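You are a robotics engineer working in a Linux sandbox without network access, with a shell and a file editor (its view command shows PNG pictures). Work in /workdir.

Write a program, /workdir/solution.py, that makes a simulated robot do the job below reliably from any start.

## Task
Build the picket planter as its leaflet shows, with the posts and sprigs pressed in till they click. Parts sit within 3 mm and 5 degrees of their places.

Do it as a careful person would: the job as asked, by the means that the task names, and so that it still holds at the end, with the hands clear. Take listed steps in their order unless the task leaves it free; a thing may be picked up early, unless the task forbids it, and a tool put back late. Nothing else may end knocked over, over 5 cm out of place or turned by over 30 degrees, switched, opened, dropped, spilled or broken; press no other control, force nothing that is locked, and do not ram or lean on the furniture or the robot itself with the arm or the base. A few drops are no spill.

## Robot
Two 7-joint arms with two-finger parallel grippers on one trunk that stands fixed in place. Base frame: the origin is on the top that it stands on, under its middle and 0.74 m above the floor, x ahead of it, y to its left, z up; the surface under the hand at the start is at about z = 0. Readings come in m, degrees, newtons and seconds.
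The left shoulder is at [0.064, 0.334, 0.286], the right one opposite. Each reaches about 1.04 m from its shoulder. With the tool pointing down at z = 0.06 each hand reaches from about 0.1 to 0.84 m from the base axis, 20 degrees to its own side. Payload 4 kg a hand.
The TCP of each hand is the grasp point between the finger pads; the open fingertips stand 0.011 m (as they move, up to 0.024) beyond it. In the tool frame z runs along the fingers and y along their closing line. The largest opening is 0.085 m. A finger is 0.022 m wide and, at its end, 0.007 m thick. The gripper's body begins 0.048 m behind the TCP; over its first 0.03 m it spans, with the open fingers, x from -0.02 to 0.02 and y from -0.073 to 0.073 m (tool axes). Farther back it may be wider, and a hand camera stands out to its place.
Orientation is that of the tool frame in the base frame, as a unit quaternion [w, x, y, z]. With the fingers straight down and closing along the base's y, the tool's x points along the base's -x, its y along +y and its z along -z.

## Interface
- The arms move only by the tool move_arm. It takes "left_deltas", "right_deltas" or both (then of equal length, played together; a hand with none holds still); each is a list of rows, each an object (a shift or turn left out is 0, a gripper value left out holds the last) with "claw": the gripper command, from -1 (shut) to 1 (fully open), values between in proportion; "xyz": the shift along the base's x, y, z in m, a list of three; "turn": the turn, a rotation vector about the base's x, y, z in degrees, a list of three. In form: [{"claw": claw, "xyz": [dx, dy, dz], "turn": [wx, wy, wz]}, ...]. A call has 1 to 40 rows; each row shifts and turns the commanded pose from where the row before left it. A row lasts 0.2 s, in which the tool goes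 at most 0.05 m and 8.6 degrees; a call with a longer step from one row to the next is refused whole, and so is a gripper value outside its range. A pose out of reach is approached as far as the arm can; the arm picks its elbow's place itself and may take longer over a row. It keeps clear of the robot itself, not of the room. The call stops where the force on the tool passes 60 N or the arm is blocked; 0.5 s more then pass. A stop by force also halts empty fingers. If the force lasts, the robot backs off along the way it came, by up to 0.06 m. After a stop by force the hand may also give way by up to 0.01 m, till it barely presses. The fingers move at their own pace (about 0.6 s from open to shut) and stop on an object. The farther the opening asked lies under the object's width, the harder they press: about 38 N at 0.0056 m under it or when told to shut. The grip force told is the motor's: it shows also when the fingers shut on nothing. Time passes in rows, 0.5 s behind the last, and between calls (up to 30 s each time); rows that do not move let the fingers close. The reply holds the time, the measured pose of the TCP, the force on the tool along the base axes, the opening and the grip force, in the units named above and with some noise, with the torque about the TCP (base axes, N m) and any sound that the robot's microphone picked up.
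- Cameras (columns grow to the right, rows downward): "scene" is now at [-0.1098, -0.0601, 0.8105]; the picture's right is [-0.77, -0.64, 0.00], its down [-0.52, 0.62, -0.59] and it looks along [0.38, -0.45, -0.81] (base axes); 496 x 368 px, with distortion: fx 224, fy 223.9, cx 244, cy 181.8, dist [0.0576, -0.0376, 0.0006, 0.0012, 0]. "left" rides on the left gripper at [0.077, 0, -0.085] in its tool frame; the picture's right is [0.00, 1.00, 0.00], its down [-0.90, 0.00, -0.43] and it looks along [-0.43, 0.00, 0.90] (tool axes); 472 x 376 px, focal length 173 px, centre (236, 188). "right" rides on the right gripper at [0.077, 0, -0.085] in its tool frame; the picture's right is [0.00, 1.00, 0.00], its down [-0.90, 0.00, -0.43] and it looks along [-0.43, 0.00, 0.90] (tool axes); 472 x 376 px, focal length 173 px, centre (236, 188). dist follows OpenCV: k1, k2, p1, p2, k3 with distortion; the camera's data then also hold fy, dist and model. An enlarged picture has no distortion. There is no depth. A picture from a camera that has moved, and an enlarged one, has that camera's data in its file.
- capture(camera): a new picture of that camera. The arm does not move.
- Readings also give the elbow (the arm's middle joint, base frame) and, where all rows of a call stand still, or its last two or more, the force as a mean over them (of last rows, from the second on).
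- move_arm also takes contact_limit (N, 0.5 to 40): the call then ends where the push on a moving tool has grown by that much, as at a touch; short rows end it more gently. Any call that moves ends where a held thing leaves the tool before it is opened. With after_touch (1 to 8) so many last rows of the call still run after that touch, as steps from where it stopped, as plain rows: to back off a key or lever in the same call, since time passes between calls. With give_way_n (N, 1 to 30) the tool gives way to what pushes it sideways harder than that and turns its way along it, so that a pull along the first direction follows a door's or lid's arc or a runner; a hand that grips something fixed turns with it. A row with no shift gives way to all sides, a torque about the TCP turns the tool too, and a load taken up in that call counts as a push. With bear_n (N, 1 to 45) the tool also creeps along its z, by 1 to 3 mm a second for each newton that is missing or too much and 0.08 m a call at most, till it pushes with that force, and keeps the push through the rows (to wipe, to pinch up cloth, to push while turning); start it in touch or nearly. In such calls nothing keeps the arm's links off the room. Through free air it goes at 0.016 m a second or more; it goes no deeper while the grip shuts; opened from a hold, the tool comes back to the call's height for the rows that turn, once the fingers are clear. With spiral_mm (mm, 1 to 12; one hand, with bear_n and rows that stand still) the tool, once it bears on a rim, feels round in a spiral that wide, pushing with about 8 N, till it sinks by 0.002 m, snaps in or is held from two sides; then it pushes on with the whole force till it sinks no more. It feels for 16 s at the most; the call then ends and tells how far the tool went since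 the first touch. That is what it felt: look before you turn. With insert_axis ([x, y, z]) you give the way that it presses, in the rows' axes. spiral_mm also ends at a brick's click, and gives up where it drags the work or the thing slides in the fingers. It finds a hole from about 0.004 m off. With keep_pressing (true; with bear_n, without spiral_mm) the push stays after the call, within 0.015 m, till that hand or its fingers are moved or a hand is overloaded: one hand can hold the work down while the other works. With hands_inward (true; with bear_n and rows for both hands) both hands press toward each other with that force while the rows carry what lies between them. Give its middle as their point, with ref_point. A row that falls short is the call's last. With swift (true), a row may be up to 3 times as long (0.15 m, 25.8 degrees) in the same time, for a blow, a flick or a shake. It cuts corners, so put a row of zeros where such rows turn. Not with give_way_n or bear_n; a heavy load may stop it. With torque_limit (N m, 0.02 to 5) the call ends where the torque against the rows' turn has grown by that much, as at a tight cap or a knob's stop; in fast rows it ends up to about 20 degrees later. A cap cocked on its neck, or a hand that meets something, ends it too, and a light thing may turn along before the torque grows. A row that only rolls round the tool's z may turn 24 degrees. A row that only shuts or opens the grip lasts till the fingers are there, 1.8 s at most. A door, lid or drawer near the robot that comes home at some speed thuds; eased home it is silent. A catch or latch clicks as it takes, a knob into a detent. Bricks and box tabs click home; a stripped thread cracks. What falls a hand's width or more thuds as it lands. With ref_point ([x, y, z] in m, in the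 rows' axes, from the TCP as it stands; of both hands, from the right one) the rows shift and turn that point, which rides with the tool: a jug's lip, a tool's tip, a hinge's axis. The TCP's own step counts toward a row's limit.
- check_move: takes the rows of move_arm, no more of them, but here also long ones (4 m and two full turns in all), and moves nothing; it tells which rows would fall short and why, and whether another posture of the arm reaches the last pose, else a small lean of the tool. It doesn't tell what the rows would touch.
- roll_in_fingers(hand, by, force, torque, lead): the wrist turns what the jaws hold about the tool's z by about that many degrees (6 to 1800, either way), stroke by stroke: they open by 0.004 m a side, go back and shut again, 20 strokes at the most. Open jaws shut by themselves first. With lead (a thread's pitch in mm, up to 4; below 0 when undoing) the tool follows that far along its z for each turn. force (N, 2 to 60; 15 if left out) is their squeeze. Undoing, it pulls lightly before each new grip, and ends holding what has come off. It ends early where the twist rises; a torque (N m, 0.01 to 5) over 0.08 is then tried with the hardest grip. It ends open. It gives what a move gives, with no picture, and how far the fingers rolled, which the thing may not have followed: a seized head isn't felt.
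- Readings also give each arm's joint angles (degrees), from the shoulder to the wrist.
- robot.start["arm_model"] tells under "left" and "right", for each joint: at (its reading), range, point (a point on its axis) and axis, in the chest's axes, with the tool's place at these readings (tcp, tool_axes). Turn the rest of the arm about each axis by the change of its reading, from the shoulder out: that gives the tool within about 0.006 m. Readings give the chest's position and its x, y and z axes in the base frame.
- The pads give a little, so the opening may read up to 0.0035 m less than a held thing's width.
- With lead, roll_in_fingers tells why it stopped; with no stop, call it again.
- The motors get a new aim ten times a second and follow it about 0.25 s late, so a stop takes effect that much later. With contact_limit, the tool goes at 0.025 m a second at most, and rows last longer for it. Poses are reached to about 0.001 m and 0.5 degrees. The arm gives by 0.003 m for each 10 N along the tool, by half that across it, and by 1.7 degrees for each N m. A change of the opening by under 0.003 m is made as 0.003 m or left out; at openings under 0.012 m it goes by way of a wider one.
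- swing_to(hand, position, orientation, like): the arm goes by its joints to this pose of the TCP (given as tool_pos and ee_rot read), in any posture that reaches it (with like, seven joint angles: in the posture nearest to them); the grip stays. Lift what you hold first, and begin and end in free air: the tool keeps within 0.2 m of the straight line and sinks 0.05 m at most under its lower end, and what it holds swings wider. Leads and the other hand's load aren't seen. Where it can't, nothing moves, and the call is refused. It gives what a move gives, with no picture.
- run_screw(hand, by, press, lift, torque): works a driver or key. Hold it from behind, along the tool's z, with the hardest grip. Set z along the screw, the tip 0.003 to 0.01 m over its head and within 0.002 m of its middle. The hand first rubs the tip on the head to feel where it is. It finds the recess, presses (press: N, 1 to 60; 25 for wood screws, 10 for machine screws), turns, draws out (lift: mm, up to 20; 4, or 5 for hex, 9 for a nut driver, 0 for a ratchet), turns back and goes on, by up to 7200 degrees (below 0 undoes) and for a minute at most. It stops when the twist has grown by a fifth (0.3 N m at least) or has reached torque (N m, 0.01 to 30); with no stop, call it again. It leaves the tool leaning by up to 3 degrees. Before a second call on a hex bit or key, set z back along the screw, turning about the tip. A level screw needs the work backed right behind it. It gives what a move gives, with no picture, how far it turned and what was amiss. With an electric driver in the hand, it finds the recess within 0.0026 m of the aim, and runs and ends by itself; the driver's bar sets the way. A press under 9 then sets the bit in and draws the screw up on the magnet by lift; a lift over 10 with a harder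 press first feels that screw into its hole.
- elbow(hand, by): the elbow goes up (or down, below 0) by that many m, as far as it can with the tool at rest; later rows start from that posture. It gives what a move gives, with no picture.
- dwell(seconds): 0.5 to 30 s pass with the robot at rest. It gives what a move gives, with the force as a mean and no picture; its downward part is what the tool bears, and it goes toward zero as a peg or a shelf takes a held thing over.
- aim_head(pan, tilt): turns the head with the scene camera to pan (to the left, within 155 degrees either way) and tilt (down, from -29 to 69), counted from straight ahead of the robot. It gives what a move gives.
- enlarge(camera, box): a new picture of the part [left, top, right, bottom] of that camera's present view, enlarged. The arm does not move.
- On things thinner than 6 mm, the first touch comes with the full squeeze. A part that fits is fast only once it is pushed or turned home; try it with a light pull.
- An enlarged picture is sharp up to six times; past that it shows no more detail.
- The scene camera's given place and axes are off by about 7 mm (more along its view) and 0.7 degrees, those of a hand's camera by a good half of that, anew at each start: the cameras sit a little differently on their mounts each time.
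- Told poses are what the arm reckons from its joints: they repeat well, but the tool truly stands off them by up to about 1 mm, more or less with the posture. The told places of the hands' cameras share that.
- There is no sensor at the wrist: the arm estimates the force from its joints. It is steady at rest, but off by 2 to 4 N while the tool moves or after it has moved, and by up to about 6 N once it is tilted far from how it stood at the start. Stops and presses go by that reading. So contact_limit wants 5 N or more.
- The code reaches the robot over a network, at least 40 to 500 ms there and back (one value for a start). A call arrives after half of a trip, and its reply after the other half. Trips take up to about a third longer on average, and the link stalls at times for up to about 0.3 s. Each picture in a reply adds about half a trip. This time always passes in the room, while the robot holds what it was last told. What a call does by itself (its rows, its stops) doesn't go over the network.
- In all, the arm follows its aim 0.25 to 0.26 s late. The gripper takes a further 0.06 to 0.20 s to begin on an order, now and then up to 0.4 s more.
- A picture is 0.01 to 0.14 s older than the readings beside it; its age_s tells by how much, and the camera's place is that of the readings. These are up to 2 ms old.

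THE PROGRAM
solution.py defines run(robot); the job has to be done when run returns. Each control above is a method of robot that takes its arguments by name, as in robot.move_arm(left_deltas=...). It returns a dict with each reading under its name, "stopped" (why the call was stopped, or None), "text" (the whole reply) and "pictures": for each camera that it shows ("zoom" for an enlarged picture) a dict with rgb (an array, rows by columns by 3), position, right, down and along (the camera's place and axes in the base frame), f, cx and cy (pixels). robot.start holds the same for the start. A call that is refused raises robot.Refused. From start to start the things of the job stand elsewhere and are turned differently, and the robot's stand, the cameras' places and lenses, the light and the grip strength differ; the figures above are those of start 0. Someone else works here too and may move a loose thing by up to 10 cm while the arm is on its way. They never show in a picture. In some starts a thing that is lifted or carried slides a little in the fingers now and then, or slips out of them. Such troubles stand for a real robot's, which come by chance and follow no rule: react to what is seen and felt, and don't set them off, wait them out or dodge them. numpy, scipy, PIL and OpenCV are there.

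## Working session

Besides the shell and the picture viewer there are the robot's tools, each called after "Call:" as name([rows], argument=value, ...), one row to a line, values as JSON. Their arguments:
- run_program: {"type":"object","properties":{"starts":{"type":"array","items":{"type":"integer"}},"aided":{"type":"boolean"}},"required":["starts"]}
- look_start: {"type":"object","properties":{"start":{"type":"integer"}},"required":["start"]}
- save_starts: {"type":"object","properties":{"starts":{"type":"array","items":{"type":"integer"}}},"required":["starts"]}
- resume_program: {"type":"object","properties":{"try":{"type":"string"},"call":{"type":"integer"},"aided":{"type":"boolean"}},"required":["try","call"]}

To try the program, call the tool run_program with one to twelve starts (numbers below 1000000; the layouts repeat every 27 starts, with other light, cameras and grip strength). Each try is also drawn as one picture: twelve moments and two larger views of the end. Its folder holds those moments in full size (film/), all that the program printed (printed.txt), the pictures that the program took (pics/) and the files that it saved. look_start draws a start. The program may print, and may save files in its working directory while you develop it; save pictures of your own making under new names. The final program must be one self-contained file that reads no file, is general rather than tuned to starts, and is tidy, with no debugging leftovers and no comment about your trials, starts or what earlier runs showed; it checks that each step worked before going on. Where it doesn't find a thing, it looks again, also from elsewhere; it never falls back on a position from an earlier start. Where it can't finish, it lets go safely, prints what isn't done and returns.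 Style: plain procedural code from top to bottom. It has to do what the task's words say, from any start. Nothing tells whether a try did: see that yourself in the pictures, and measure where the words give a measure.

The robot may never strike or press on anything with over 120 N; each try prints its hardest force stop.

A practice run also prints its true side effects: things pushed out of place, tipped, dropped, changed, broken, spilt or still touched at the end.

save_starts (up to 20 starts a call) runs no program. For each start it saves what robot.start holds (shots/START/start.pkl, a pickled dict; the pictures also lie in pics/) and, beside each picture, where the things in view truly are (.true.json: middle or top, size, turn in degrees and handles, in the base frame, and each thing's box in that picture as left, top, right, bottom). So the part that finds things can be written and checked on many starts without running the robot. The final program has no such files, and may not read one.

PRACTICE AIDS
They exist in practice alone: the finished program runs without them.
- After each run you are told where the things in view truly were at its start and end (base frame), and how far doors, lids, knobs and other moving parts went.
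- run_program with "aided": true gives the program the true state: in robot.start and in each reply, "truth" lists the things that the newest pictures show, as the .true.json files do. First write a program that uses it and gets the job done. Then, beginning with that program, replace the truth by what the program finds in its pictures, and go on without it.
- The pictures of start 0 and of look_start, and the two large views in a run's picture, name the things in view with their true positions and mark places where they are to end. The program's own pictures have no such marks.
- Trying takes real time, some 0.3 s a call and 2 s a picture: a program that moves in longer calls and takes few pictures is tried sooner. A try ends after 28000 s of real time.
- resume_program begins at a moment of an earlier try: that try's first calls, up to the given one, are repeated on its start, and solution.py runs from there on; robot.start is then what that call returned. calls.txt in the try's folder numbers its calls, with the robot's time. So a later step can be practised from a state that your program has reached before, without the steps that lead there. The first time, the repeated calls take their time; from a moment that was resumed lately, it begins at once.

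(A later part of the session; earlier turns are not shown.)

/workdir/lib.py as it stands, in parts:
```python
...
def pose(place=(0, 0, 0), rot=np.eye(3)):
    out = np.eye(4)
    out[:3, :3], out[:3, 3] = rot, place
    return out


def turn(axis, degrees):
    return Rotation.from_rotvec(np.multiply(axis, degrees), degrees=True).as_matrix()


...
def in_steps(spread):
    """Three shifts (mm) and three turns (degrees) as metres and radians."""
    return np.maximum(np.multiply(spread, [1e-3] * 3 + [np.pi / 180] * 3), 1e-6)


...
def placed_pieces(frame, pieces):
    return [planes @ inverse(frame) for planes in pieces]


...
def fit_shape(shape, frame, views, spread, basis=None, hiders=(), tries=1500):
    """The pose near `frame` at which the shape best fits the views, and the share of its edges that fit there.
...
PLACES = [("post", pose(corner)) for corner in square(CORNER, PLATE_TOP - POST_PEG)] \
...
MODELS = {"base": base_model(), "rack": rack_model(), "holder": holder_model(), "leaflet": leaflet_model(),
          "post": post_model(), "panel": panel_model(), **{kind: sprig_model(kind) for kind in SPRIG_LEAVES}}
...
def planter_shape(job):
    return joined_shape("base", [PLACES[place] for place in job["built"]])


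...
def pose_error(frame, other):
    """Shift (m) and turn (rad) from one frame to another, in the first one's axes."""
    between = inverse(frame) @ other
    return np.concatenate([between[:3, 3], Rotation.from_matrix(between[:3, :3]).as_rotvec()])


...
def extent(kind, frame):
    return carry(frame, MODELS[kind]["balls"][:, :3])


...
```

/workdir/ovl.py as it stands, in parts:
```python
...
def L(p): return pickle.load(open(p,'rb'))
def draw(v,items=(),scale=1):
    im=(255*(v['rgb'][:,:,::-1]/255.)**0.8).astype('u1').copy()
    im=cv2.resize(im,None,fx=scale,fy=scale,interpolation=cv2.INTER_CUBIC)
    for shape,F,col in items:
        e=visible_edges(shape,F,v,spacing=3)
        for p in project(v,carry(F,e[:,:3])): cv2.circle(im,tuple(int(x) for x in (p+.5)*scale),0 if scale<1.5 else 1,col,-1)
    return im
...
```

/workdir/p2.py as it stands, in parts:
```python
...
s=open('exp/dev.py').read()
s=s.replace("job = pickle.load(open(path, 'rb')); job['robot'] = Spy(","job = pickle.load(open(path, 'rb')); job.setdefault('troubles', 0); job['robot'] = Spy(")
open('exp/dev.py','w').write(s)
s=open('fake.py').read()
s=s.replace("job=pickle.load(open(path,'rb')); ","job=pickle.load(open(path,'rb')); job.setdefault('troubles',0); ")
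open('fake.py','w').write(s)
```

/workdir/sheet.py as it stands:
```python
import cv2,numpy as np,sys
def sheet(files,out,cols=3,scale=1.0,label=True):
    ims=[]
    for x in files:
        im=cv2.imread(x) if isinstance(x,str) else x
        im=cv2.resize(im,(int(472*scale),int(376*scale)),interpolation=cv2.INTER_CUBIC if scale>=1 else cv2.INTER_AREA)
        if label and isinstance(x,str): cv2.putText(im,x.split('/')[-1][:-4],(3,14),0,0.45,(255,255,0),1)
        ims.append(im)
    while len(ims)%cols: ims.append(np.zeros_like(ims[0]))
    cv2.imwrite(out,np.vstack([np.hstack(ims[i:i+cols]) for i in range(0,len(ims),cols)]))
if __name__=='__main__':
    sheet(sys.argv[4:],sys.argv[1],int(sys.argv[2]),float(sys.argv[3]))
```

```bash
cd /workdir && python3 rep.py 'runs/028*' x | cut -c1-2500; grep -h -E "seated" runs/028*/printed.txt runs/026*/printed.txt | awk '{printf "%s %s | ", $2, $3}'
```

```text
runs/028_start1 off | #31 post Rt-30/27 SET0 t14 ! | #64 post Rt-30/27 SET1 t14 ! | #98 post Rt-30/27 SET2 ! | #127 post Rt-30/27 SET3 t14 ! | #162 panel Rt-20/20 SET4 t7 | #191 panel Rt0/20 SET5 t9 | #219 panel Rt-20/20 SET6 t8 | #250 panel Rt30/20 SET7 t8 | #280 tall Rt-36/45 SET8 r t17 ! | #341 blossom Rt0/43 SET9 ! | #368 blossom Rt108/43 >Ll-90/26 >Rt0/43 SET10 t18 ! | #428 short Rt-36/45 SET11 ! | #468 short Rt-36/45 t11 [the fingers met something on their way to the part.] #490 | #503 short Ll120/26 >Rt-24/45 SET13 ! | #546 short Rt-120/45 >Ll-90/26 >Rt0/45 SET12 ! | #609 short Rl-90/26 >Lt-36/45 SET14 ! | The planter is built. | END built 15 calls 660 t 1822
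runs/028_start19 
  #33 blossom Rl-75/14 LAY#46 | #53 short Rl-120/14 LAY#68 r t12 | #85 post Rt-10/27 off off SET0 t14 ! | #120 post Lt-10/27 SET1 t9 sp ! | #161 post Lt-30/27 r SET2 ! | #200 post Rt-30/27 SET3 ! | #228 panel Rt-30/20 SET4 t7 | #258 panel Rt-10/20 SET5 t8 | #288 panel Lt-10/20 SET6 | #316 panel Lt-10/20 SET7 | #345 tall Rt-12/45 SET8 ! | #371 blossom Lt-24/43 SET9 r ! | #465 blossom Ll90/26 >Rt0/43 SET10 t18 ! | #509 short Ll-90/26 >Rt-24/45 SET11 ! | #549 short Ll75/26 >Rt0/45 SET12 t4 ! | #597 short Rt-120/45 >Ll-90/26 >Rt-12/45 r SET13 off off ! | #671 short Rl-90/26 >Ll-90/26 >Rt-12/45 SET14 t17 ! | The planter is built. | END built 15 calls 740 t 1764
runs/028_start21 
  #30 post Rt-10/27 SET0 t14 ! | #60 post Lt-10/27 SET1 t7 sp ! | #108 post Lt-10/27 SET2 t14 ! | #144 post Rt-30/27 SET3 t6 sp ! | #175 panel Lt-20/20 SET4 | #203 panel Rt-20/20 SET5 t9 | #232 panel Rt0/20 SET6 t8 unseated PRESS#261 t27 | #270 short Rl-75/26 LAY#280 | #287 panel Rt-10/20 SET7 t8 | #313 tall Rt-84/45 >Ll-90/26 >Rt0/45 r SET8 ! | #366 blossom Rt-36/43 SET9 off ! | #413 blossom Rt108/43 >Ll-90/26 >Rt0/43 r r SET10 t18 ! | #485 short Rl-90/26 >Lt0/45 SET11 ! | #532 short Rt-120/45 >Ll-90/26 >Rt-12/45 r SET12 t3 [the short is not as it was in the fingers.] #594 SET13 ! | #638 short Rt-96/45 >Ll-90/26 >Rt-12/45 SET12 ! | #707 short Rt-36/45 SET14 ! | The planter is built. | END built 15 calls 749 t 2066
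runs/028_start23 
  #31 post Rt-20/27 SET0 t13 ! | #59 post Rt-10/27 SET1 t14 ! | #90 post Lt-10/27 SET2 t14 ! | #121 post Lt-20/27 SET3 t9 sp ! | #151 panel Lt0/20 SET4 | #179 panel Rt-30/20 SET5 t9 | #208 panel Rt0/20 SET6 t3 t7 unseated PRESS#244 t28 | #252 panel Rt0/20 SET7 t8 | #279 tall Rl-90/26 >Lt-24/45 SET8 ! | #321 blossom Rt-24/43 SET9 r ! | #370 blossom Rt-84/43 [the blossom is not where it was.] #373 missing ['blossom'] | #398 blossom Rt-12/43 SET10 t17 ! | #423 short Rt-12/45 SET11 t18 ! | #460 short Rl-90/26 >Lt-12/45 off SET12 r r r [the short is not as it was in the fingers.] #512 r r >Rl-90/26 >Lt-12/45 SET13 r ! | #581 short Rl90/26 off >Lt-12/45 SET12 ! | #634 short Rt-36/45 SET14 ! | The planter is built. | END built 15 calls 673 t 1679
runs/028_start26 
  #31 post Rt-10/27 SET0 t7 sp ! | #61 post Rt-10/27 SET1 t14 ! | #92 post Lt-10/27 SET2 ! | #119 post Rt-20/27 SET3 t6 sp ! | #148 panel Lt-20/20 SET4 t8 | #175 panel Rt-10/20 SET5 t8 | #204 panel Rt0/20 SET6 t8 | #234 panel Rt-10/20 SET7 t9 | #263 tall Rl-90/14 >Lt-24/45 SET8 r r ! | #313 blossom Rt-36/43 off t12 [the fingers met something on their way to the part.] #332 off | #358 blossom Rt-48/43 >Ll-90/26 >Rt-12/43 SET10 ! | #409 blossom Rl-105/26 >Lt-12/43 SET9 ! | #451 short Rt-36/45 SET11 r t6 ! | #498 short Rt-48/45 SET12 ! | #533 short Rt-120/45 >Ll-90/26 off >Rt-12/45 SET13 ! | #589 short Rl-105/26 >Lt-12/45 SET14 r t18 ! | The planter is built. | END built 15 calls 645 t 1608
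runs/028_start3 
  #32 post Rt-10/27 SET0 t7 ! sp | #60 post Lt-10/27 SET1 t8 sp ! | #91 post Lt-20/27 SET2 t9 ! sp | #117 post Rt-20/27 SET3 t13 ! | #148 panel Lt-20/20 SET4 | #178 panel Rt-10/20 SET5 t9 | #207 panel Rt0/20 SET6 t9 unseated PRESS#236 t28 | #245 panel Lt0/20 SET7 t8 | #273 tall Rt-48/45 SET8 ! | #302 blossom Rl-75/26 >Lt-24/43 SET9 r r ! | #351 blossom Ll90/26 >Rt0/43 SET10 ! | #397 short Rt-48/45 SET11 r r ! | #447 short Rt-36/45 SET12 [the short is not as it was in the fingers.] #478 off off r r SET13 ! | #518 short Rl-90/26 >Lt-12/45 SET12 r ! | #569 short Rl-105/26 >Lt-24/45 SET14 ! | The planter is built. | END built 15 calls 627 t 1529
runs/028_start4 
  #32 post Rt-10/27 SET0 t6 sp ! | #62 post Lt-10/27 SET1 t9 sp ! | #91 post Rt-30/27 SET2 t6 ! sp | #122 post Rt-30/27 SET3 t7 ! sp | #152 panel Rt0/20 >Ll150/20 >Rt-40/20 SET4 t8 | #214 panel Rt-20/20 SET5 t8 | #245 panel Lt-10/20 SET6 t8 | #273 panel Lt0/20 SET7 | #301 tall Rl75/26 >Lt-36/45 SET8 ! | #351 blossom Rl90/26 >Lt-24/43 SET9 t9 t6 t6 ! | #422 blossom Rt120/37 >Ll-90/26 r >Rt0/43 SET10 ! | #482 short Ll-120/26 >Rt-24/45 r r SET11 ! | #527 short Rl-105/26 >Lt-24/45 SET13 ! | #575 short Rl-105/26 >Ll-90/26 >Rt-12/45 SET12 ! | #635 short Rt-108/45 >Ll-90/26 >Rt-12/45 SET14 r t17 ! | The planter is built. | END built 15 calls 707 t 1671
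runs/028_start6 
  #34 post Lt-10/27 SET0 t8 ! sp | #58 post Rt0/27 SET1 t7 sp ! | #109 post Rt0/27 SET2 t14 ! | #156 post Rt-10/27 SET3 t14 ! | #190 panel Lt0/20 SET4 t9 unseated PRESS#220 t28 unseated PRESS#227 t28 unseated [the panel is not home.] #233 missing ['panel'] missing ['panel'] | #260 panel Rt-20/20 SET5 t8 | #297 panel Lt0/20 SET4 t3 [the left hand did not get through: stopped in row 3 (left han] #319 missing ['panel'] missing ['panel'] SET6 unseated PRESS#367 unseated PRESS#374 t28 unseated [the panel is not home.] #380 missing ['panel', 'panel'] missing ['panel', 'panel'] | #406 panel Lt-10/20 SET7 off [no panel was found.] #435 missing ['panel', 'panel'] missing ['panel', 'panel'] [no panel was found.] #464 missing ['panel', 'panel'] missing ['panel', 'panel'] [no panel was found.] #489 missing ['panel', 'panel'] missing ['panel', 'panel'] [no panel was found.] #514 missing ['panel', 'panel'] missing ['panel', 'panel'] [no panel was found.] #538 missing ['panel', 'panel'] missing ['panel', 'panel'] [no panel was found.] #562 missing ['panel', 'panel'] missing ['panel', 'panel'] [no panel was found.] #586 missing ['panel', 'panel'] missing ['panel', 'panel'] [no panel was found.] #610 missing ['panel', 'panel'] missing ['panel', 'panel'] [no panel was found.] #637 missing ['panel', 'panel'] off missing ['panel', 'panel'] [no panel was found.] | Not done, still to be set in: panel, panel, tall, blossom, blossom, short, short, short, short | END built 6 calls 673 t 2249
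True 0.75 | True 0.75 | True 0.71 | True 0.69 | robot {'swing_to': | True 0.78 | True 0.76 | True 0.73 | True 0.76 | robot {'swing_to': | True 0.79 | True 0.80 | False 0.72 | True 0.71 | True 0.73 | robot {'swing_to': | True 0.75 | True 0.80 | False 0.66 | True 0.79 | True 0.64 | robot {'swing_to': | True 0.75 | True 0.74 | True 0.68 | True 0.71 | robot {'swing_to': | True 0.78 | True 0.76 | False 0.68 | True 0.80 | True 0.75 | robot {'swing_to': | True 0.79 | True 0.80 | True 0.72 | True 0.73 | robot {'swing_to': | False 0.70 | False 0.55 | False 0.54 | True 0.64 | False 0.64 | False 0.63 | False 0.51 | True 0.67 | robot {'swing_to': | True 0.80 | True 0.77 | True 0.69 | True 0.71 | robot {'swing_to': | True 0.70 | True 0.67 | True 0.65 | True 0.66 | robot {'swing_to': | True 0.76 | True 0.75 | True 0.71 | True 0.69 | robot {'swing_to': | 
```

```bash
cd /workdir && grep -n -E "^SET|seated|PRESS|Trouble|aim |grip #" runs/028_start6/printed.txt | sed -n 20,70p | cut -c1-170; cat ovl.py
```

```text
57:  aim [ 280.3 -121.8    0. ] [4.6 0.  0. ] 0.77 to go [  0.1   0.3 -23. ] [-0.2 -0.1  0.1]
65:SET #203 t=511 real=789 4 Lt0/20
66:  grip #208 [ 0.5  0.3 -0.1] [-0.   0.   0.1] share 0.53 op 0.0080 err [ 0.2 -0.1  0. ] tilt 1/0
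67:  aim [ 279.1 -121.     0. ] [4.9 0.  0. ] 0.53 to go [  -2.2    0.9 -107.5] [-0.1  0.2 -0.1]
68:  grip #212 [-0.2  0.2  0.3] [ 0.  -0.  -0.1] share 0.54 op 0.0080 err [-0.6 -0.2  0.1] tilt 0/0
69:  aim [ 279. -121.    0.] [4.9 0.  0. ] 0.55 to go [  0.5   0.1 -92.6] [-0.2  0.2  0. ]
73:  seated False 0.70 err [-0.2 -0.2 -0.5] tilt 0/0
74:PRESS #220 t=545 real=844 4
76:  seated False 0.55 err [-0.2 -0.2 -0.5] tilt 0/0
77:PRESS #227 t=566 real=866 4
79:  seated False 0.54 err [-0.2 -0.2 -0.5] tilt 0/0
80:Trouble: the panel is not home.
101:SET #268 t=694 real=1077 5 Rt-20/20
102:  grip #285 [ 0.1  0.8 -0.4] [ 0.1 -0.   0.1] share 0.53 op 0.0080 err [ 0.  -0.6 -0.1] tilt 0/0
103:  aim [ 279.5 -121.4    0. ] [5. 0. 0.] 0.52 to go [  -0.3   -0.1 -107.4] [ 0.3 -0.2  0.2]
104:  grip #289 [-0.1 -0.3  0.3] [-0.1 -0.1 -0.1] share 0.54 op 0.0080 err [-0.1 -0.6 -0.6] tilt 0/0
105:  aim [ 279.5 -121.5    0. ] [5. 0. 0.] 0.54 to go [ -0.3  -0.1 -92.9] [-0.  -0.3  0.2]
109:  seated True 0.64 err [ 0.7 -0.7 -0.5] tilt 0/0
113:SET #312 t=799 real=1223 4 Lt0/20
114:  grip #317 [ 0.1  0.8 -1.1] [0.4 0.1 0.2] share 0.53 op 0.0080 err [ 1.2 -0.8 -0.6] tilt 0/0
115:  aim [ 280.3 -121.7    0. ] [5.3 0.  0. ] 0.54 to go [   0.5   -0.2 -106.9] [0.  0.1 0.2]
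117:Trouble: the left hand did not get through: stopped in row 3 (left hand): the force on the tool changed by as much as was asked; the commanded pose now lies on the ro
135:SET #346 t=901 real=1457 6 Lt0/20
136:  grip #355 [ 0.2 -0.7  0.7] [-0.6 -0.1 -0.3] share 0.60 op 0.0080 err [-0.   0.3 -0.1] tilt 0/0
137:  aim [ 279.4 -121.3    0. ] [4.3 0.  0. ] 0.61 to go [  -0.1    0.4 -108.4] [ 0.4  0.2 -0. ]
138:  grip #359 [ 0.2  0.2 -0.1] [-0.  0.  0.] share 0.62 op 0.0080 err [ 0.1  0.3 -0.4] tilt 0/0
139:  aim [ 279.6 -121.3    0. ] [4.3 0.  0. ] 0.62 to go [ -0.1   0.5 -93.1] [ 0. -0.  0.]
142:  seated False 0.64 err [ 0.  -0.1 -0.5] tilt 0/0
143:PRESS #367 t=981 real=1565 6
144:  seated False 0.63 err [ 0.  -0.1 -0.5] tilt 0/0
145:PRESS #374 t=997 real=1583 6
147:  seated False 0.51 err [ 0.  -0.1 -0.5] tilt 0/0
148:Trouble: the panel is not home.
169:SET #416 t=1142 real=1818 7 Lt-10/20
171:  grip #423 [ 0.2  0.5 -0.6] [-0.   0.2 -0. ] share 0.50 op 0.0080 err [ 1.2  0.7 -0.3] tilt 0/0
172:  aim [ 280.  -121.1    0. ] [4.7 0.  0. ] 0.51 to go [  -0.4    0.3 -107.2] [-0.4  0.1  0.1]
173:  grip #427 [-0.1 -0.1 -0.2] [-0.1  0.  -0. ] share 0.53 op 0.0080 err [ 1.   0.5 -0.7] tilt 0/0
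174:  aim [ 280.1 -121.     0. ] [4.7 0.  0. ] 0.53 to go [ -0.2   0.3 -92.8] [ 0.1 -0.1  0.1]
177:  seated True 0.67 err [-0.1  0.9 -0.5] tilt 0/0
178:Trouble: no panel was found.
196:Trouble: no panel was found.
214:Trouble: no panel was found.
232:Trouble: no panel was found.
250:Trouble: no panel was found.
268:Trouble: no panel was found.
286:Trouble: no panel was found.
304:Trouble: no panel was found.
322:Trouble: no panel was found.
341:Trouble: no panel was found.
343:TIMES robot {'swing_to': 1737, 'enlarge': 154, 'move_arm': 503} own {'make_view': 8, 'find_way': 10, 'rate_postures': 36, 'outlooks': 32, 'close_up': 162, 'climb': 98
from lib import *
import pickle
from sheet import sheet
np.set_printoptions(precision=3,suppress=True,linewidth=200)
def L(p): return pickle.load(open(p,'rb'))
def draw(v,items=(),scale=1):
    im=(255*(v['rgb'][:,:,::-1]/255.)**0.8).astype('u1').copy()
    im=cv2.resize(im,None,fx=scale,fy=scale,interpolation=cv2.INTER_CUBIC)
    for shape,F,col in items:
        e=visible_edges(shape,F,v,spacing=3)
        for p in project(v,carry(F,e[:,:3])): cv2.circle(im,tuple(int(x) for x in (p+.5)*scale),0 if scale<1.5 else 1,col,-1)
    return im
def tool_of(job,v): return v['told']@inverse(CAMERA_MOUNT)
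```

```bash
cd /workdir && cat > t_seat.py <<'E'
from ovl import *
import glob,re,os,sys
def cases(pat):
  for d in sorted(glob.glob(pat)):
    lines=open(d+'/printed.txt').read().split('\n'); calls=[l.split() for l in open(d+'/calls.txt')]
    for i,l in enumerate(lines):
        m=re.match(r'SET #(\d+) \S+ \S+ (\d+)',l)
        if not m or not 4<=int(m[2])<8: continue
        res=[]
        for l2 in lines[i+1:]:
            if re.match('PICK|SET|RECOVER',l2): end=int(re.search(r'#(\d+)',l2)[1]); break
            if 'aim [' in l2: b=re.findall(r'\[(.*?)\]',l2); base=pose(np.array(b[0].split(),float)/1000,turn(Z,float(b[1].split()[0])))
            if 'seated' in l2: res.append(l2.split()[1])
        if not res: continue
        ns=[n for n in range(int(m[1]),end+1) if os.path.exists(d+'/v%d.pkl'%n)][-2*len(res):]
        job=L(d+'/job_%s.pkl'%m[1]); job['base']=base
        for k,r in enumerate(res): yield d,ns[2*k],job,int(m[2]),[L(d+'/v%d.pkl'%n) for n in ns[2*k:2*k+2]],r
if __name__=='__main__':
  for d,n,job,place,views,r in cases(sys.argv[1]):
    kind,frame=PLACES[place]; home=job['base']@frame; others=planter_shape(job)
    seen,share=fit_shape(MODELS[kind]["shape"], home, views, (3, 3, 8, 1.5, 4, 1.5), hiders=placed_pieces(job["base"], others["pieces"]), tries=500)
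    e=pose_error(home,seen)/in_steps((1,)*6); amiss=np.abs(extent(kind, seen) - extent(kind, home))
    print(d[5:],n,place,r,e.round(1),'%.2f'%share,'z %.1f max %.1f'%(1000*amiss[:,2].mean(),1000*amiss.max()))
E
python3 t_seat.py 'runs/028*'
```

```text
028_start1 190 4 True [ 0.1 -0.2 -0.5 -0.4 -0.2 -0.2] 0.75 z 0.5 max 0.6
028_start1 218 5 True [-0.5  0.5 -1.3 -0.2 -0.   0. ] 0.75 z 1.3 max 1.3
028_start1 249 6 True [-0.6  0.3  0.3  0.1 -0.1 -0.3] 0.70 z 0.3 max 0.8
028_start1 279 7 True [ 0.   0.1 -0.4  0.3 -0.   0.5] 0.69 z 0.4 max 0.7
028_start19 257 4 True [-0.1  0.3  0.5 -0.1  0.   0.1] 0.78 z 0.5 max 0.5
028_start19 287 5 True [ 0.9  0.7  0.9  0.1 -0.1  0.1] 0.76 z 0.9 max 1.1
028_start19 315 6 True [ 0.2  0.8 -1.7 -0.2 -0.4 -0.6] 0.74 z 1.7 max 2.2
028_start19 344 7 True [ 0.4 -0.3 -1.  -0.2 -0.2  0. ] 0.76 z 1.0 max 1.3
028_start21 202 4 True [-1.1 -0.1  0.  -0.4  0.   0.1] 0.79 z 0.0 max 1.1
028_start21 231 5 True [-0.5  0.9 -1.5 -0.4  0.2 -0. ] 0.80 z 1.5 max 1.7
028_start21 260 6 False [ 0.7  1.1 -2.3 -0.3  0.1  0.2] 0.72 z 2.3 max 2.5
028_start21 269 6 True [ 0.4  1.   0.4 -0.1  0.7  0.2] 0.73 z 0.5 max 1.5
028_start21 312 7 True [ 0.4 -1.1 -1.9  0.4 -0.2 -0.4] 0.73 z 1.9 max 2.1
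028_start23 178 4 True [-0.2 -0.2 -0.1 -0.4 -0.2 -0.1] 0.75 z 0.2 max 0.7
028_start23 207 5 True [ 0.4  0.5 -1.6 -0.5 -0.2  0.3] 0.80 z 1.6 max 1.8
028_start23 243 6 False [ 0.1  1.5 -2.1 -0.2  0.1 -0.2] 0.66 z 2.1 max 2.1
028_start23 251 6 True [ 0.1  1.2  0.7 -0.1  0.5 -0. ] 0.79 z 0.7 max 1.5
028_start23 278 7 True [ 0.9 -0.1 -1.5  0.2 -0.  -0.4] 0.63 z 1.5 max 1.5
028_start26 174 4 True [-0.9 -0.1  0.1 -0.4 -0.   0.2] 0.75 z 0.1 max 1.0
028_start26 203 5 True [-0.7  0.1 -0.6 -0.4 -0.   0.1] 0.74 z 0.6 max 0.8
028_start26 233 6 True [-0.1 -0.5  0.7 -0.3  0.  -0.2] 0.68 z 0.7 max 0.7
028_start26 262 7 True [ 0.2 -0.  -0.6  0.2 -0.1 -0.4] 0.71 z 0.6 max 0.7
028_start3 177 4 True [-1.2  0.1 -0.3 -0.3  0.1 -0.2] 0.78 z 0.3 max 1.2
028_start3 206 5 True [-0.1  0.9 -0.5 -0.1  0.2  0.4] 0.76 z 0.5 max 1.4
028_start3 235 6 False [ 1.2  0.3 -2.5 -0.2 -0.   0.2] 0.69 z 2.5 max 2.5
028_start3 244 6 True [-0.3  0.9  0.9  0.2  0.1  0.2] 0.80 z 0.9 max 1.1
028_start3 272 7 True [ 0.2 -0.2  0.2 -0.2  0.1  0.4] 0.74 z 0.2 max 0.7
028_start4 213 4 True [ 0.4 -1.7  1.6  0.4 -0.1 -0.3] 0.79 z 1.6 max 2.6
028_start4 244 5 True [-0.6  0.6 -1.  -0.3 -0.  -0.3] 0.80 z 1.0 max 1.2
028_start4 272 6 True [ 0.7  0.4  0.7  0.2 -0.1 -0. ] 0.72 z 0.7 max 0.8
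028_start4 300 7 True [-0.1 -0.6  0.  -0.2 -0.2 -0.3] 0.72 z 0.1 max 0.8
028_start6 219 4 False [ 0.1 -0.4  2.7  0.2  0.   0. ] 0.69 z 2.7 max 2.8
028_start6 226 4 False [-0.8 -2.6  7.9  0.2 -0.1 -0.1] 0.54 z 7.9 max 8.0
028_start6 232 4 False [-0.6 -2.7  8.3  0.4 -0.1 -0.1] 0.54 z 8.3 max 8.4
028_start6 296 5 True [ 0.5 -0.2  0.  -0.5 -0.1 -0.2] 0.65 z 0.1 max 0.8
028_start6 366 6 False [-0.5  0.8  3.3 -0.1  0.3  0.3] 0.64 z 3.3 max 3.6
028_start6 373 6 False [ 1.3  2.7 13.1 -0.2  0.7  0.4] 0.63 z 13.1 max 13.8
028_start6 379 6 False [ 0.2 -1.6 -2.6  0.4  0.2  0.5] 0.51 z 2.6 max 2.8
028_start6 434 7 True [ 0.4  0.2 -0.1 -0.5  0.   0.2] 0.66 z 0.1 max 1.2
```

```bash
cd /workdir && cat sheet.py; for s in 3 21 23; do grep -B9 "not as it was" runs/028_start$s/printed.txt | cut -c1-150; done; grep -h "grip #" runs/028*/printed.txt | awk '{for(i=1;i<=NF;i++) if($i=="share") print $(i+1)}' | sort -n | head -30 | tr '\n' ' '
```

```text
import cv2,numpy as np,sys
def sheet(files,out,cols=3,scale=1.0,label=True):
    ims=[]
    for x in files:
        im=cv2.imread(x) if isinstance(x,str) else x
        im=cv2.resize(im,(int(472*scale),int(376*scale)),interpolation=cv2.INTER_CUBIC if scale>=1 else cv2.INTER_AREA)
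        if label and isinstance(x,str): cv2.putText(im,x.split('/')[-1][:-4],(3,14),0,0.45,(255,255,0),1)
        ims.append(im)
    while len(ims)%cols: ims.append(np.zeros_like(ims[0]))
    cv2.imwrite(out,np.vstack([np.hstack(ims[i:i+cols]) for i in range(0,len(ims),cols)]))
if __name__=='__main__':
    sheet(sys.argv[4:],sys.argv[1],int(sys.argv[2]),float(sys.argv[3]))
   creep [ 0.1 -0.3 -0.2] [-0.17  0.05 -0.11]
   #444 move_arm t=984 stopped=stopped in row 18 (right hand): touch snap
PICK #447 t=987 real=1587 short Rt-36/45 cost 2.6 give 0.000 [ 158.9 -641.2    9.5] [36.3 81.6 14. ]
  refit #453 short [ 159.  -638.3   10.2] [37.1 82.  15.8] 0.75 err [0.5 0.1 1.9] tilt 80/82
  refit #459 short [ 159.6 -640.3    5.6] [33.7 79.8 11.5] 0.66 err [ 0.2 -1.   0.4] tilt 80/80
  one view 0.76
SET #464 t=1035 real=1638 12 Rt-36/45
  grip #474 [2.2 0.4 1.3] [-0.  -1.2  0.8] share 0.48 op 0.0220 err [-1.1 -1.   1.6] tilt 2/2
  aim [ 251.4 -340.3    0. ] [88.6  0.   0. ] 0.37 to go [  16.2   11.  -100.9] [-1.6  0.1 -0. ]
Trouble: the short is not as it was in the fingers.
  grip #568 [ 1.1  0.3 -1. ] [0.  0.1 0.4] share 0.68 op 0.0046 err [-1.1  0.8  0.5] tilt 42/41
SET #573 t=1494 real=2247 12 Rt-12/45
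  grip #583 [-2.2 -1.3  0.4] [-0.   0.6 -0.4] share 0.62 op 0.0224 err [-0.6 -0.5  1.5] tilt 1/1
  aim [ 237.5 -314.9    0. ] [84.1  0.   0. ] 0.62 to go [  16.1    7.8 -100. ] [-0.8  0.2 -0. ]
  grip #587 [-0.  -7.7  1.2] [ 0.  -0.2 -2.7] share 0.34 op 0.0224 err [-3.2  3.6  1.7] tilt 0/3
  aim [ 237.6 -315.     0. ] [84.1  0.   0. ] 0.37 to go [ -0.   -0.7 -30.1] [-2.1 -1.8  0. ]
   creep [0.8 0.  0.8] [-0.13 -0.02  0.09]
   creep [-0.4  0.1 -0.1] [-0.02  0.02  0.08]
   #590 move_arm t=1553 stopped=stopped in row 3 (right hand): touch 
Trouble: the short is not as it was in the fingers.
PASS #478 t=1124 real=1753 Lt-12/45
   #482 OFF left [  0. -28.   0.  75.   0.  85. 116.] [ 57.   1.   0. 105.   0.  37.   6.] [ 45.   1. -12. 105.   1.  37.   5.]
  grip #484 [-0.6 -0.2  0.9] [0.  1.2 0.4] share 0.74 op 0.0044 err [0.1 1.4 0.8] tilt 49/50
SET #489 t=1146 real=1790 12 Lt-12/45
   #491 swing_to REFUSED it found no way there; nothing moved [ 47.  11. -11. 109.   5.  23.   2.] [  45.   35.  -37.   81. -104.   -8.  -20.]
   #493 swing_to REFUSED it found no way there; nothing moved [ 44.  23. -26.  95. -45.   7. -13.] [  45.   35.  -37.   81. -104.   -8.  -20.]
   #496 swing_to REFUSED it found no way there; nothing moved [  44.   35.  -38.   82. -100.   -9.  -24.] [ 49.  -2. -33.  81. -63. -84. -26.]
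  grip #508 [-1.2 -0.6 -0.1] [-0.  -1.1  0.6] share 0.57 op 0.0224 err [-1.1  1.4  1.4] tilt 1/1
  aim [ 250.3 -322.     0. ] [12.2  0.   0. ] 0.57 to go [ 15.5 -16.9 -99.9] [ 1.1  0.9 -0. ]
Trouble: the short is not as it was in the fingers.
0.33 0.34 0.36 0.39 0.40 0.40 0.42 0.43 0.44 0.45 0.45 0.45 0.45 0.46 0.46 0.46 0.46 0.46 0.47 0.47 0.47 0.47 0.47 0.48 0.48 0.48 0.48 0.48 0.48 0.48 
```

```bash
cd /workdir && python3 - <<'E'
from ovl import *
ims=[]
for s,ns in ((3,(477,478)),(21,(586,587)),(23,(511,512))):
    for n in ns:
        v=L(f'runs/028_start{s}/v{n}.pkl'); im=draw(v); cv2.putText(im,f'{s} {n} {v["camera"]} f{v["f"]:.0f}',(3,14),0,.45,(255,255,0),1); ims.append(im)
sheet(ims[0::2]+ims[1::2],'v/a.png',3,1.1)
E
```

```text
(no output)
```

View /workdir/v/a.png

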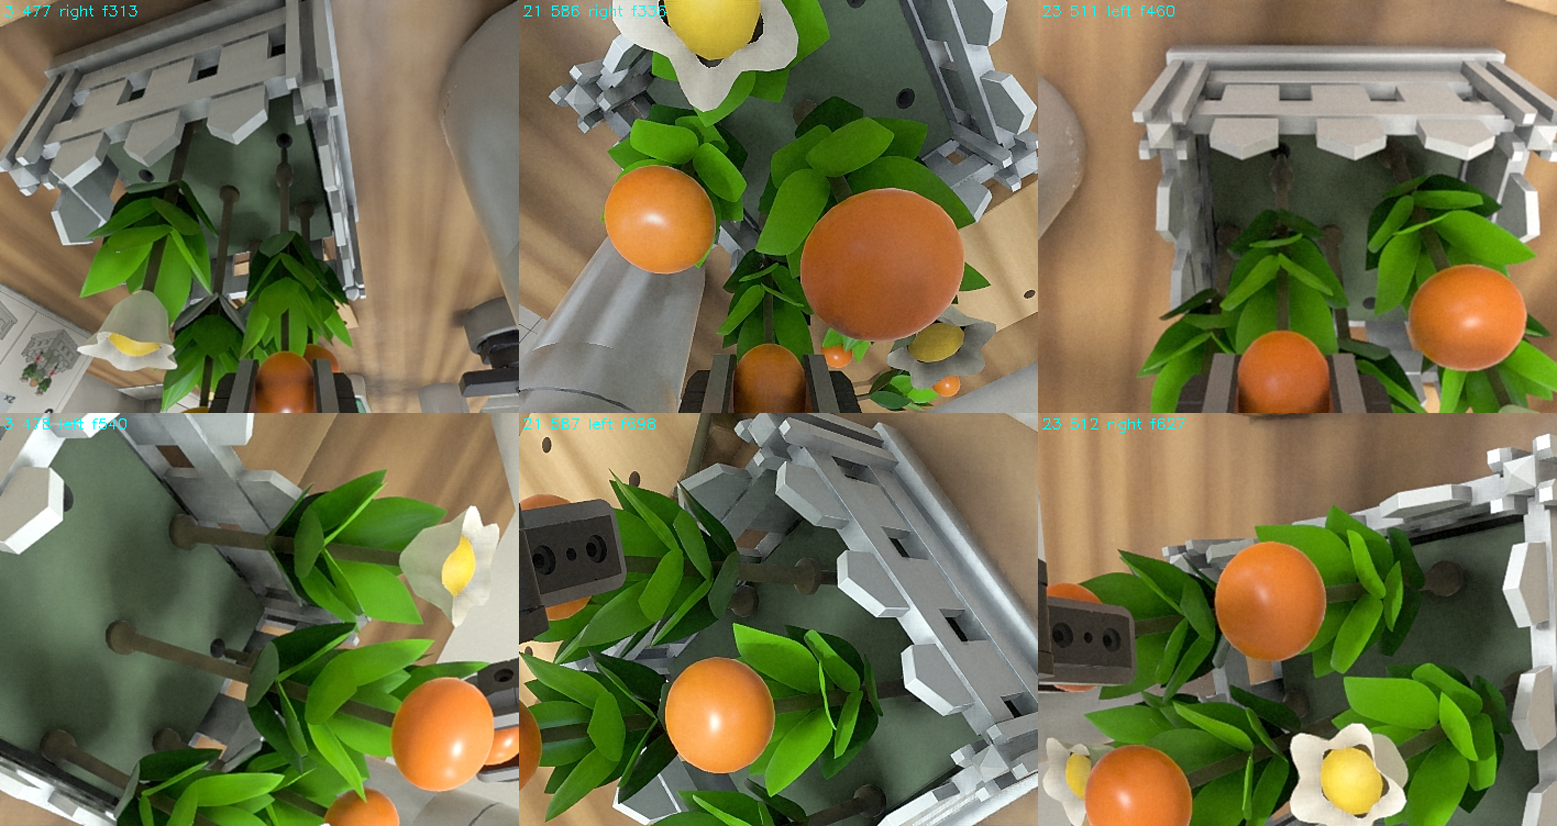

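```bash
cd /workdir && for s in 1 26; do grep -B6 -A3 "met something" runs/028_start$s/printed.txt | cut -c1-170; done; head -10 runs/028_start23/printed.txt | cut -c1-150;  grep -B3 -A22 "blossom is not where" runs/028_start23/printed.txt | cut -c1-150; python3 - <<'E'
from ovl import *
import glob
ims=[]
for s,n0,n1 in ((1,468,490),(26,313,332),(23,370,374)):
    job=L(f'runs/028_start{s}/job_{n1 if s!=23 else 373}.pkl')
    for n in range(n0,n1+1):
        if glob.glob(f'runs/028_start{s}/v{n}.pkl'):
            v=L(f'runs/028_start{s}/v{n}.pkl'); im=draw(v,[(MODELS[p['kind']]['shape'],p['frame'],(255,0,255)) for p in job['loose']]); cv2.putText(im,f'{s} {n} {v["camera"]} f{v["f"]:.0f}',(3,14),0,.45,(255,255,0),1); ims.append(im)
sheet(ims,'v/a.png',3,1.1)
E
```

```text
   #465 move_arm t=1183 stopped=stopped in row 18 (right hand): touch snap
PICK #468 t=1187 real=1787 short Rt-36/45 cost 1.3 give 0.000 [ 441.8 -793.    22.8] [115.5  88.2 -62.9]
  refit #473 short [ 442.3 -793.2   22.6] [114.6  88.2 -63.6] 0.82 err [-0.1 -0.7 -1.3] tilt 91/89
  refit #487 short [ 442.1 -792.    24.8] [ 79.7  88.4 -99.2] 0.75 err [-0.4 -0.5 -0.6] tilt 91/90
  one view 0.73
   #489 move_arm t=1257 stopped=stopped in row 11 (right hand): touch 
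Trouble: the fingers met something on their way to the part.
RECOVER #490 t=1259 real=1859 left [0.3228, 0.3283, 0.665] op 0.0229 gf 0 F [1.5, 1.7, 1.9] M [-0.14, 0.34, 0.13] right [0.2273, -0.7766, 0.0707] op 0.0455 gf 0 F [3.5, -
STOCK #503 t=1289 real=1921 base [ 231.  -479.7    0. ] [90.2  0.   0. ] rack [ 256.3 -285.6    0. ] [5. 0. 0.] holder [ 266.5 -660.2    0. ] [0. 0. 0.] edge -0.834 missi
      short [ 440.3 -786.1   40.7] [ -1.9  80.3 176.1]
PICK #313 t=672 real=1064 blossom Rt-36/43 cost 2.2 give 0.000 [ 212.4 -630.4    5.1] [-168.2   77.3    3. ]
  refit #321 blossom [ 213.4 -632.1    0.5] [-102.4   59.5   66.4] 0.55 err [-0.6 -1.6 -0.7] tilt 82/78
   #324 OFF right [ 49.  13.  66. 136.  76. -14.  90.] [-17.  -1.   4. 133. 113. -36. 107.] [ -2.  -1.  18. 133. 114. -36. 106.]
  refit #329 blossom [ 213.4 -628.6    7.2] [-94.9  60.2  73.1] 0.56 err [-1.  -0.7  1.1] tilt 82/82
  one view 0.71
   #331 move_arm t=728 stopped=stopped in row 12 (right hand): touch 
Trouble: the fingers met something on their way to the part.
RECOVER #332 t=729 real=1120 left [0.3226, 0.3291, 0.6645] op 0.0415 gf 0 F [0.4, -0.8, 0.0] M [-0.2, 0.01, -0.08] right [-0.0093, -0.6301, 0.0722] op 0.0428 gf 0 F [-0.6
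   #339 OFF right [-152.    7.   61.   63.  154.  100.  -35.] [-125.   -2.   -1.   71.  121.   80.  -22.] [-110.   -2.   13.   71.  122.   80.  -22.]
STOCK #358 t=796 real=1206 base [ 275.7 -317.9    0. ] [95.7  0.   0. ] rack [ 296.5 -108.6    0. ] [-7.5  0.   0. ] holder [ 315.3 -510.2    0. ] [-0.1  0.   0. ] edge -
  calib 48 max res 2.1
STOCK #31 t=57 real=117 base [ 249.4 -322.2    0. ] [12.  0.  0.] rack [ 252.7 -120.3    0. ] [-1.7  0.   0. ] holder [ 315.7 -509.8    0. ] [0.1 0.  
      short [ 280.8 -544.9    7. ] [0. 0. 0.]
      short [ 409.  -662.9   30.4] [ -11.4   88.  -171.5]
      blossom [ 142.7 -612.8   11. ] [-141.3   63.9   74.9]
      tall [ 558.2 -360.6    4.5] [-118.8   82.2    1.9]
      short [ 535.9 -254.1   27. ] [ 27.6  88.7 158.4]
      short [ 552.7 -486.4   23.3] [-114.    86.8    9. ]
      blossom [ 323.4 -572.4   70.4] [152.9  58.7  52.5]
PICK #31 t=57 real=130 post Rt-20/27 cost 0.8 give 0.000 [148.4 -96.2   6. ] [-1.7  0.   0. ]
   #367 move_arm t=805 stopped=stopped in row 18 (right hand): touch snap
PICK #370 t=808 real=1245 blossom Rt-84/43 cost 2.4 give 0.000 [ 323.4 -572.4   70.4] [152.9  58.7  52.5]
  refit #373 blossom [ 323.4 -572.4   70.4] [152.9  58.7  52.5] 0.14 err [  0.1 -19.6   7.4] tilt 0/72
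Trouble: the blossom is not where it was.
RECOVER #373 t=817 real=1256 left [0.3226, 0.3287, 0.665] op 0.0416 gf 0 F [-0.5, -0.2, 0.2] M [0.21, -0.24, -0.15] right [0.3142, -0.5166, 0.2293] op
STOCK #386 t=847 real=1305 base [ 251. -324.    0.] [12.  0.  0.] rack [ 253.6 -118.7    0. ] [-1.9  0.   0. ] holder [ 316.  -509.2    0. ] [0.1 0.  
      short [ 281.1 -544.2    7. ] [0. 0. 0.]
      short [ 536.4 -253.8   28.4] [ 23.9  88.1 155. ]
      short [ 552.8 -484.6   27.3] [  61.7   89.7 -176.2]
      short [ 409.9 -662.7   26.5] [  38.2   88.5 -121.8]
STOCK #398 t=883 real=1364 base [ 251.  -323.9    0. ] [12.1  0.   0. ] rack [ 254.2 -118.9    0. ] [-1.8  0.   0. ] holder [ 316.  -509.8    0. ] [0.
      short [ 281.2 -544.9    7. ] [0. 0. 0.]
      blossom [ 315.8 -474.8    7. ] [0. 0. 0.]
      short [ 536.3 -253.7   28.2] [ 31.2  88.1 162. ]
      short [ 409.7 -662.    33.3] [-28.5  86.5 171.3]
      short [ 552.8 -484.8   27.4] [  65.5   89.6 -172.3]
PICK #398 t=883 real=1367 blossom Rt-12/43 cost 0.5 give 0.000 [ 315.8 -474.8    7. ] [0. 0. 0.]
  refit #401 blossom [ 315.7 -474.1    7.5] [ 0.5 -0.1  0.1] 0.79 err [0.6 0.8 1. ] tilt 0/0
  one view 0.78
SET #406 t=924 real=1405 10 Rt-12/43
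  grip #411 [ 2.7  0.8 -0.9] [-0.  -0.3  0.3] share 0.57 op 0.0213 err [0.4 1.5 0.7] tilt 0/0
  aim [ 250.4 -322.5    0. ] [12.  0.  0.] 0.58 to go [ 17.1   4.4 -99.2] [-0.3 -0.1 -0. ]
  grip #415 [-0.5 -0.9  0.8] [-0.   0.5 -0.5] share 0.48 op 0.0283 err [0.6 2.  0.7] tilt 1/1
  aim [ 250.8 -322.6    0. ] [12.1  0.   0. ] 0.52 to go [  0.8  -1.  -30.2] [ 0.7  0.3 -0. ]
   creep [ 0.4  0.  -0. ] [0.03 0.15 0.03]
   creep [-0.2  0.2  0.4] [0.03 0.15 0.03]
```

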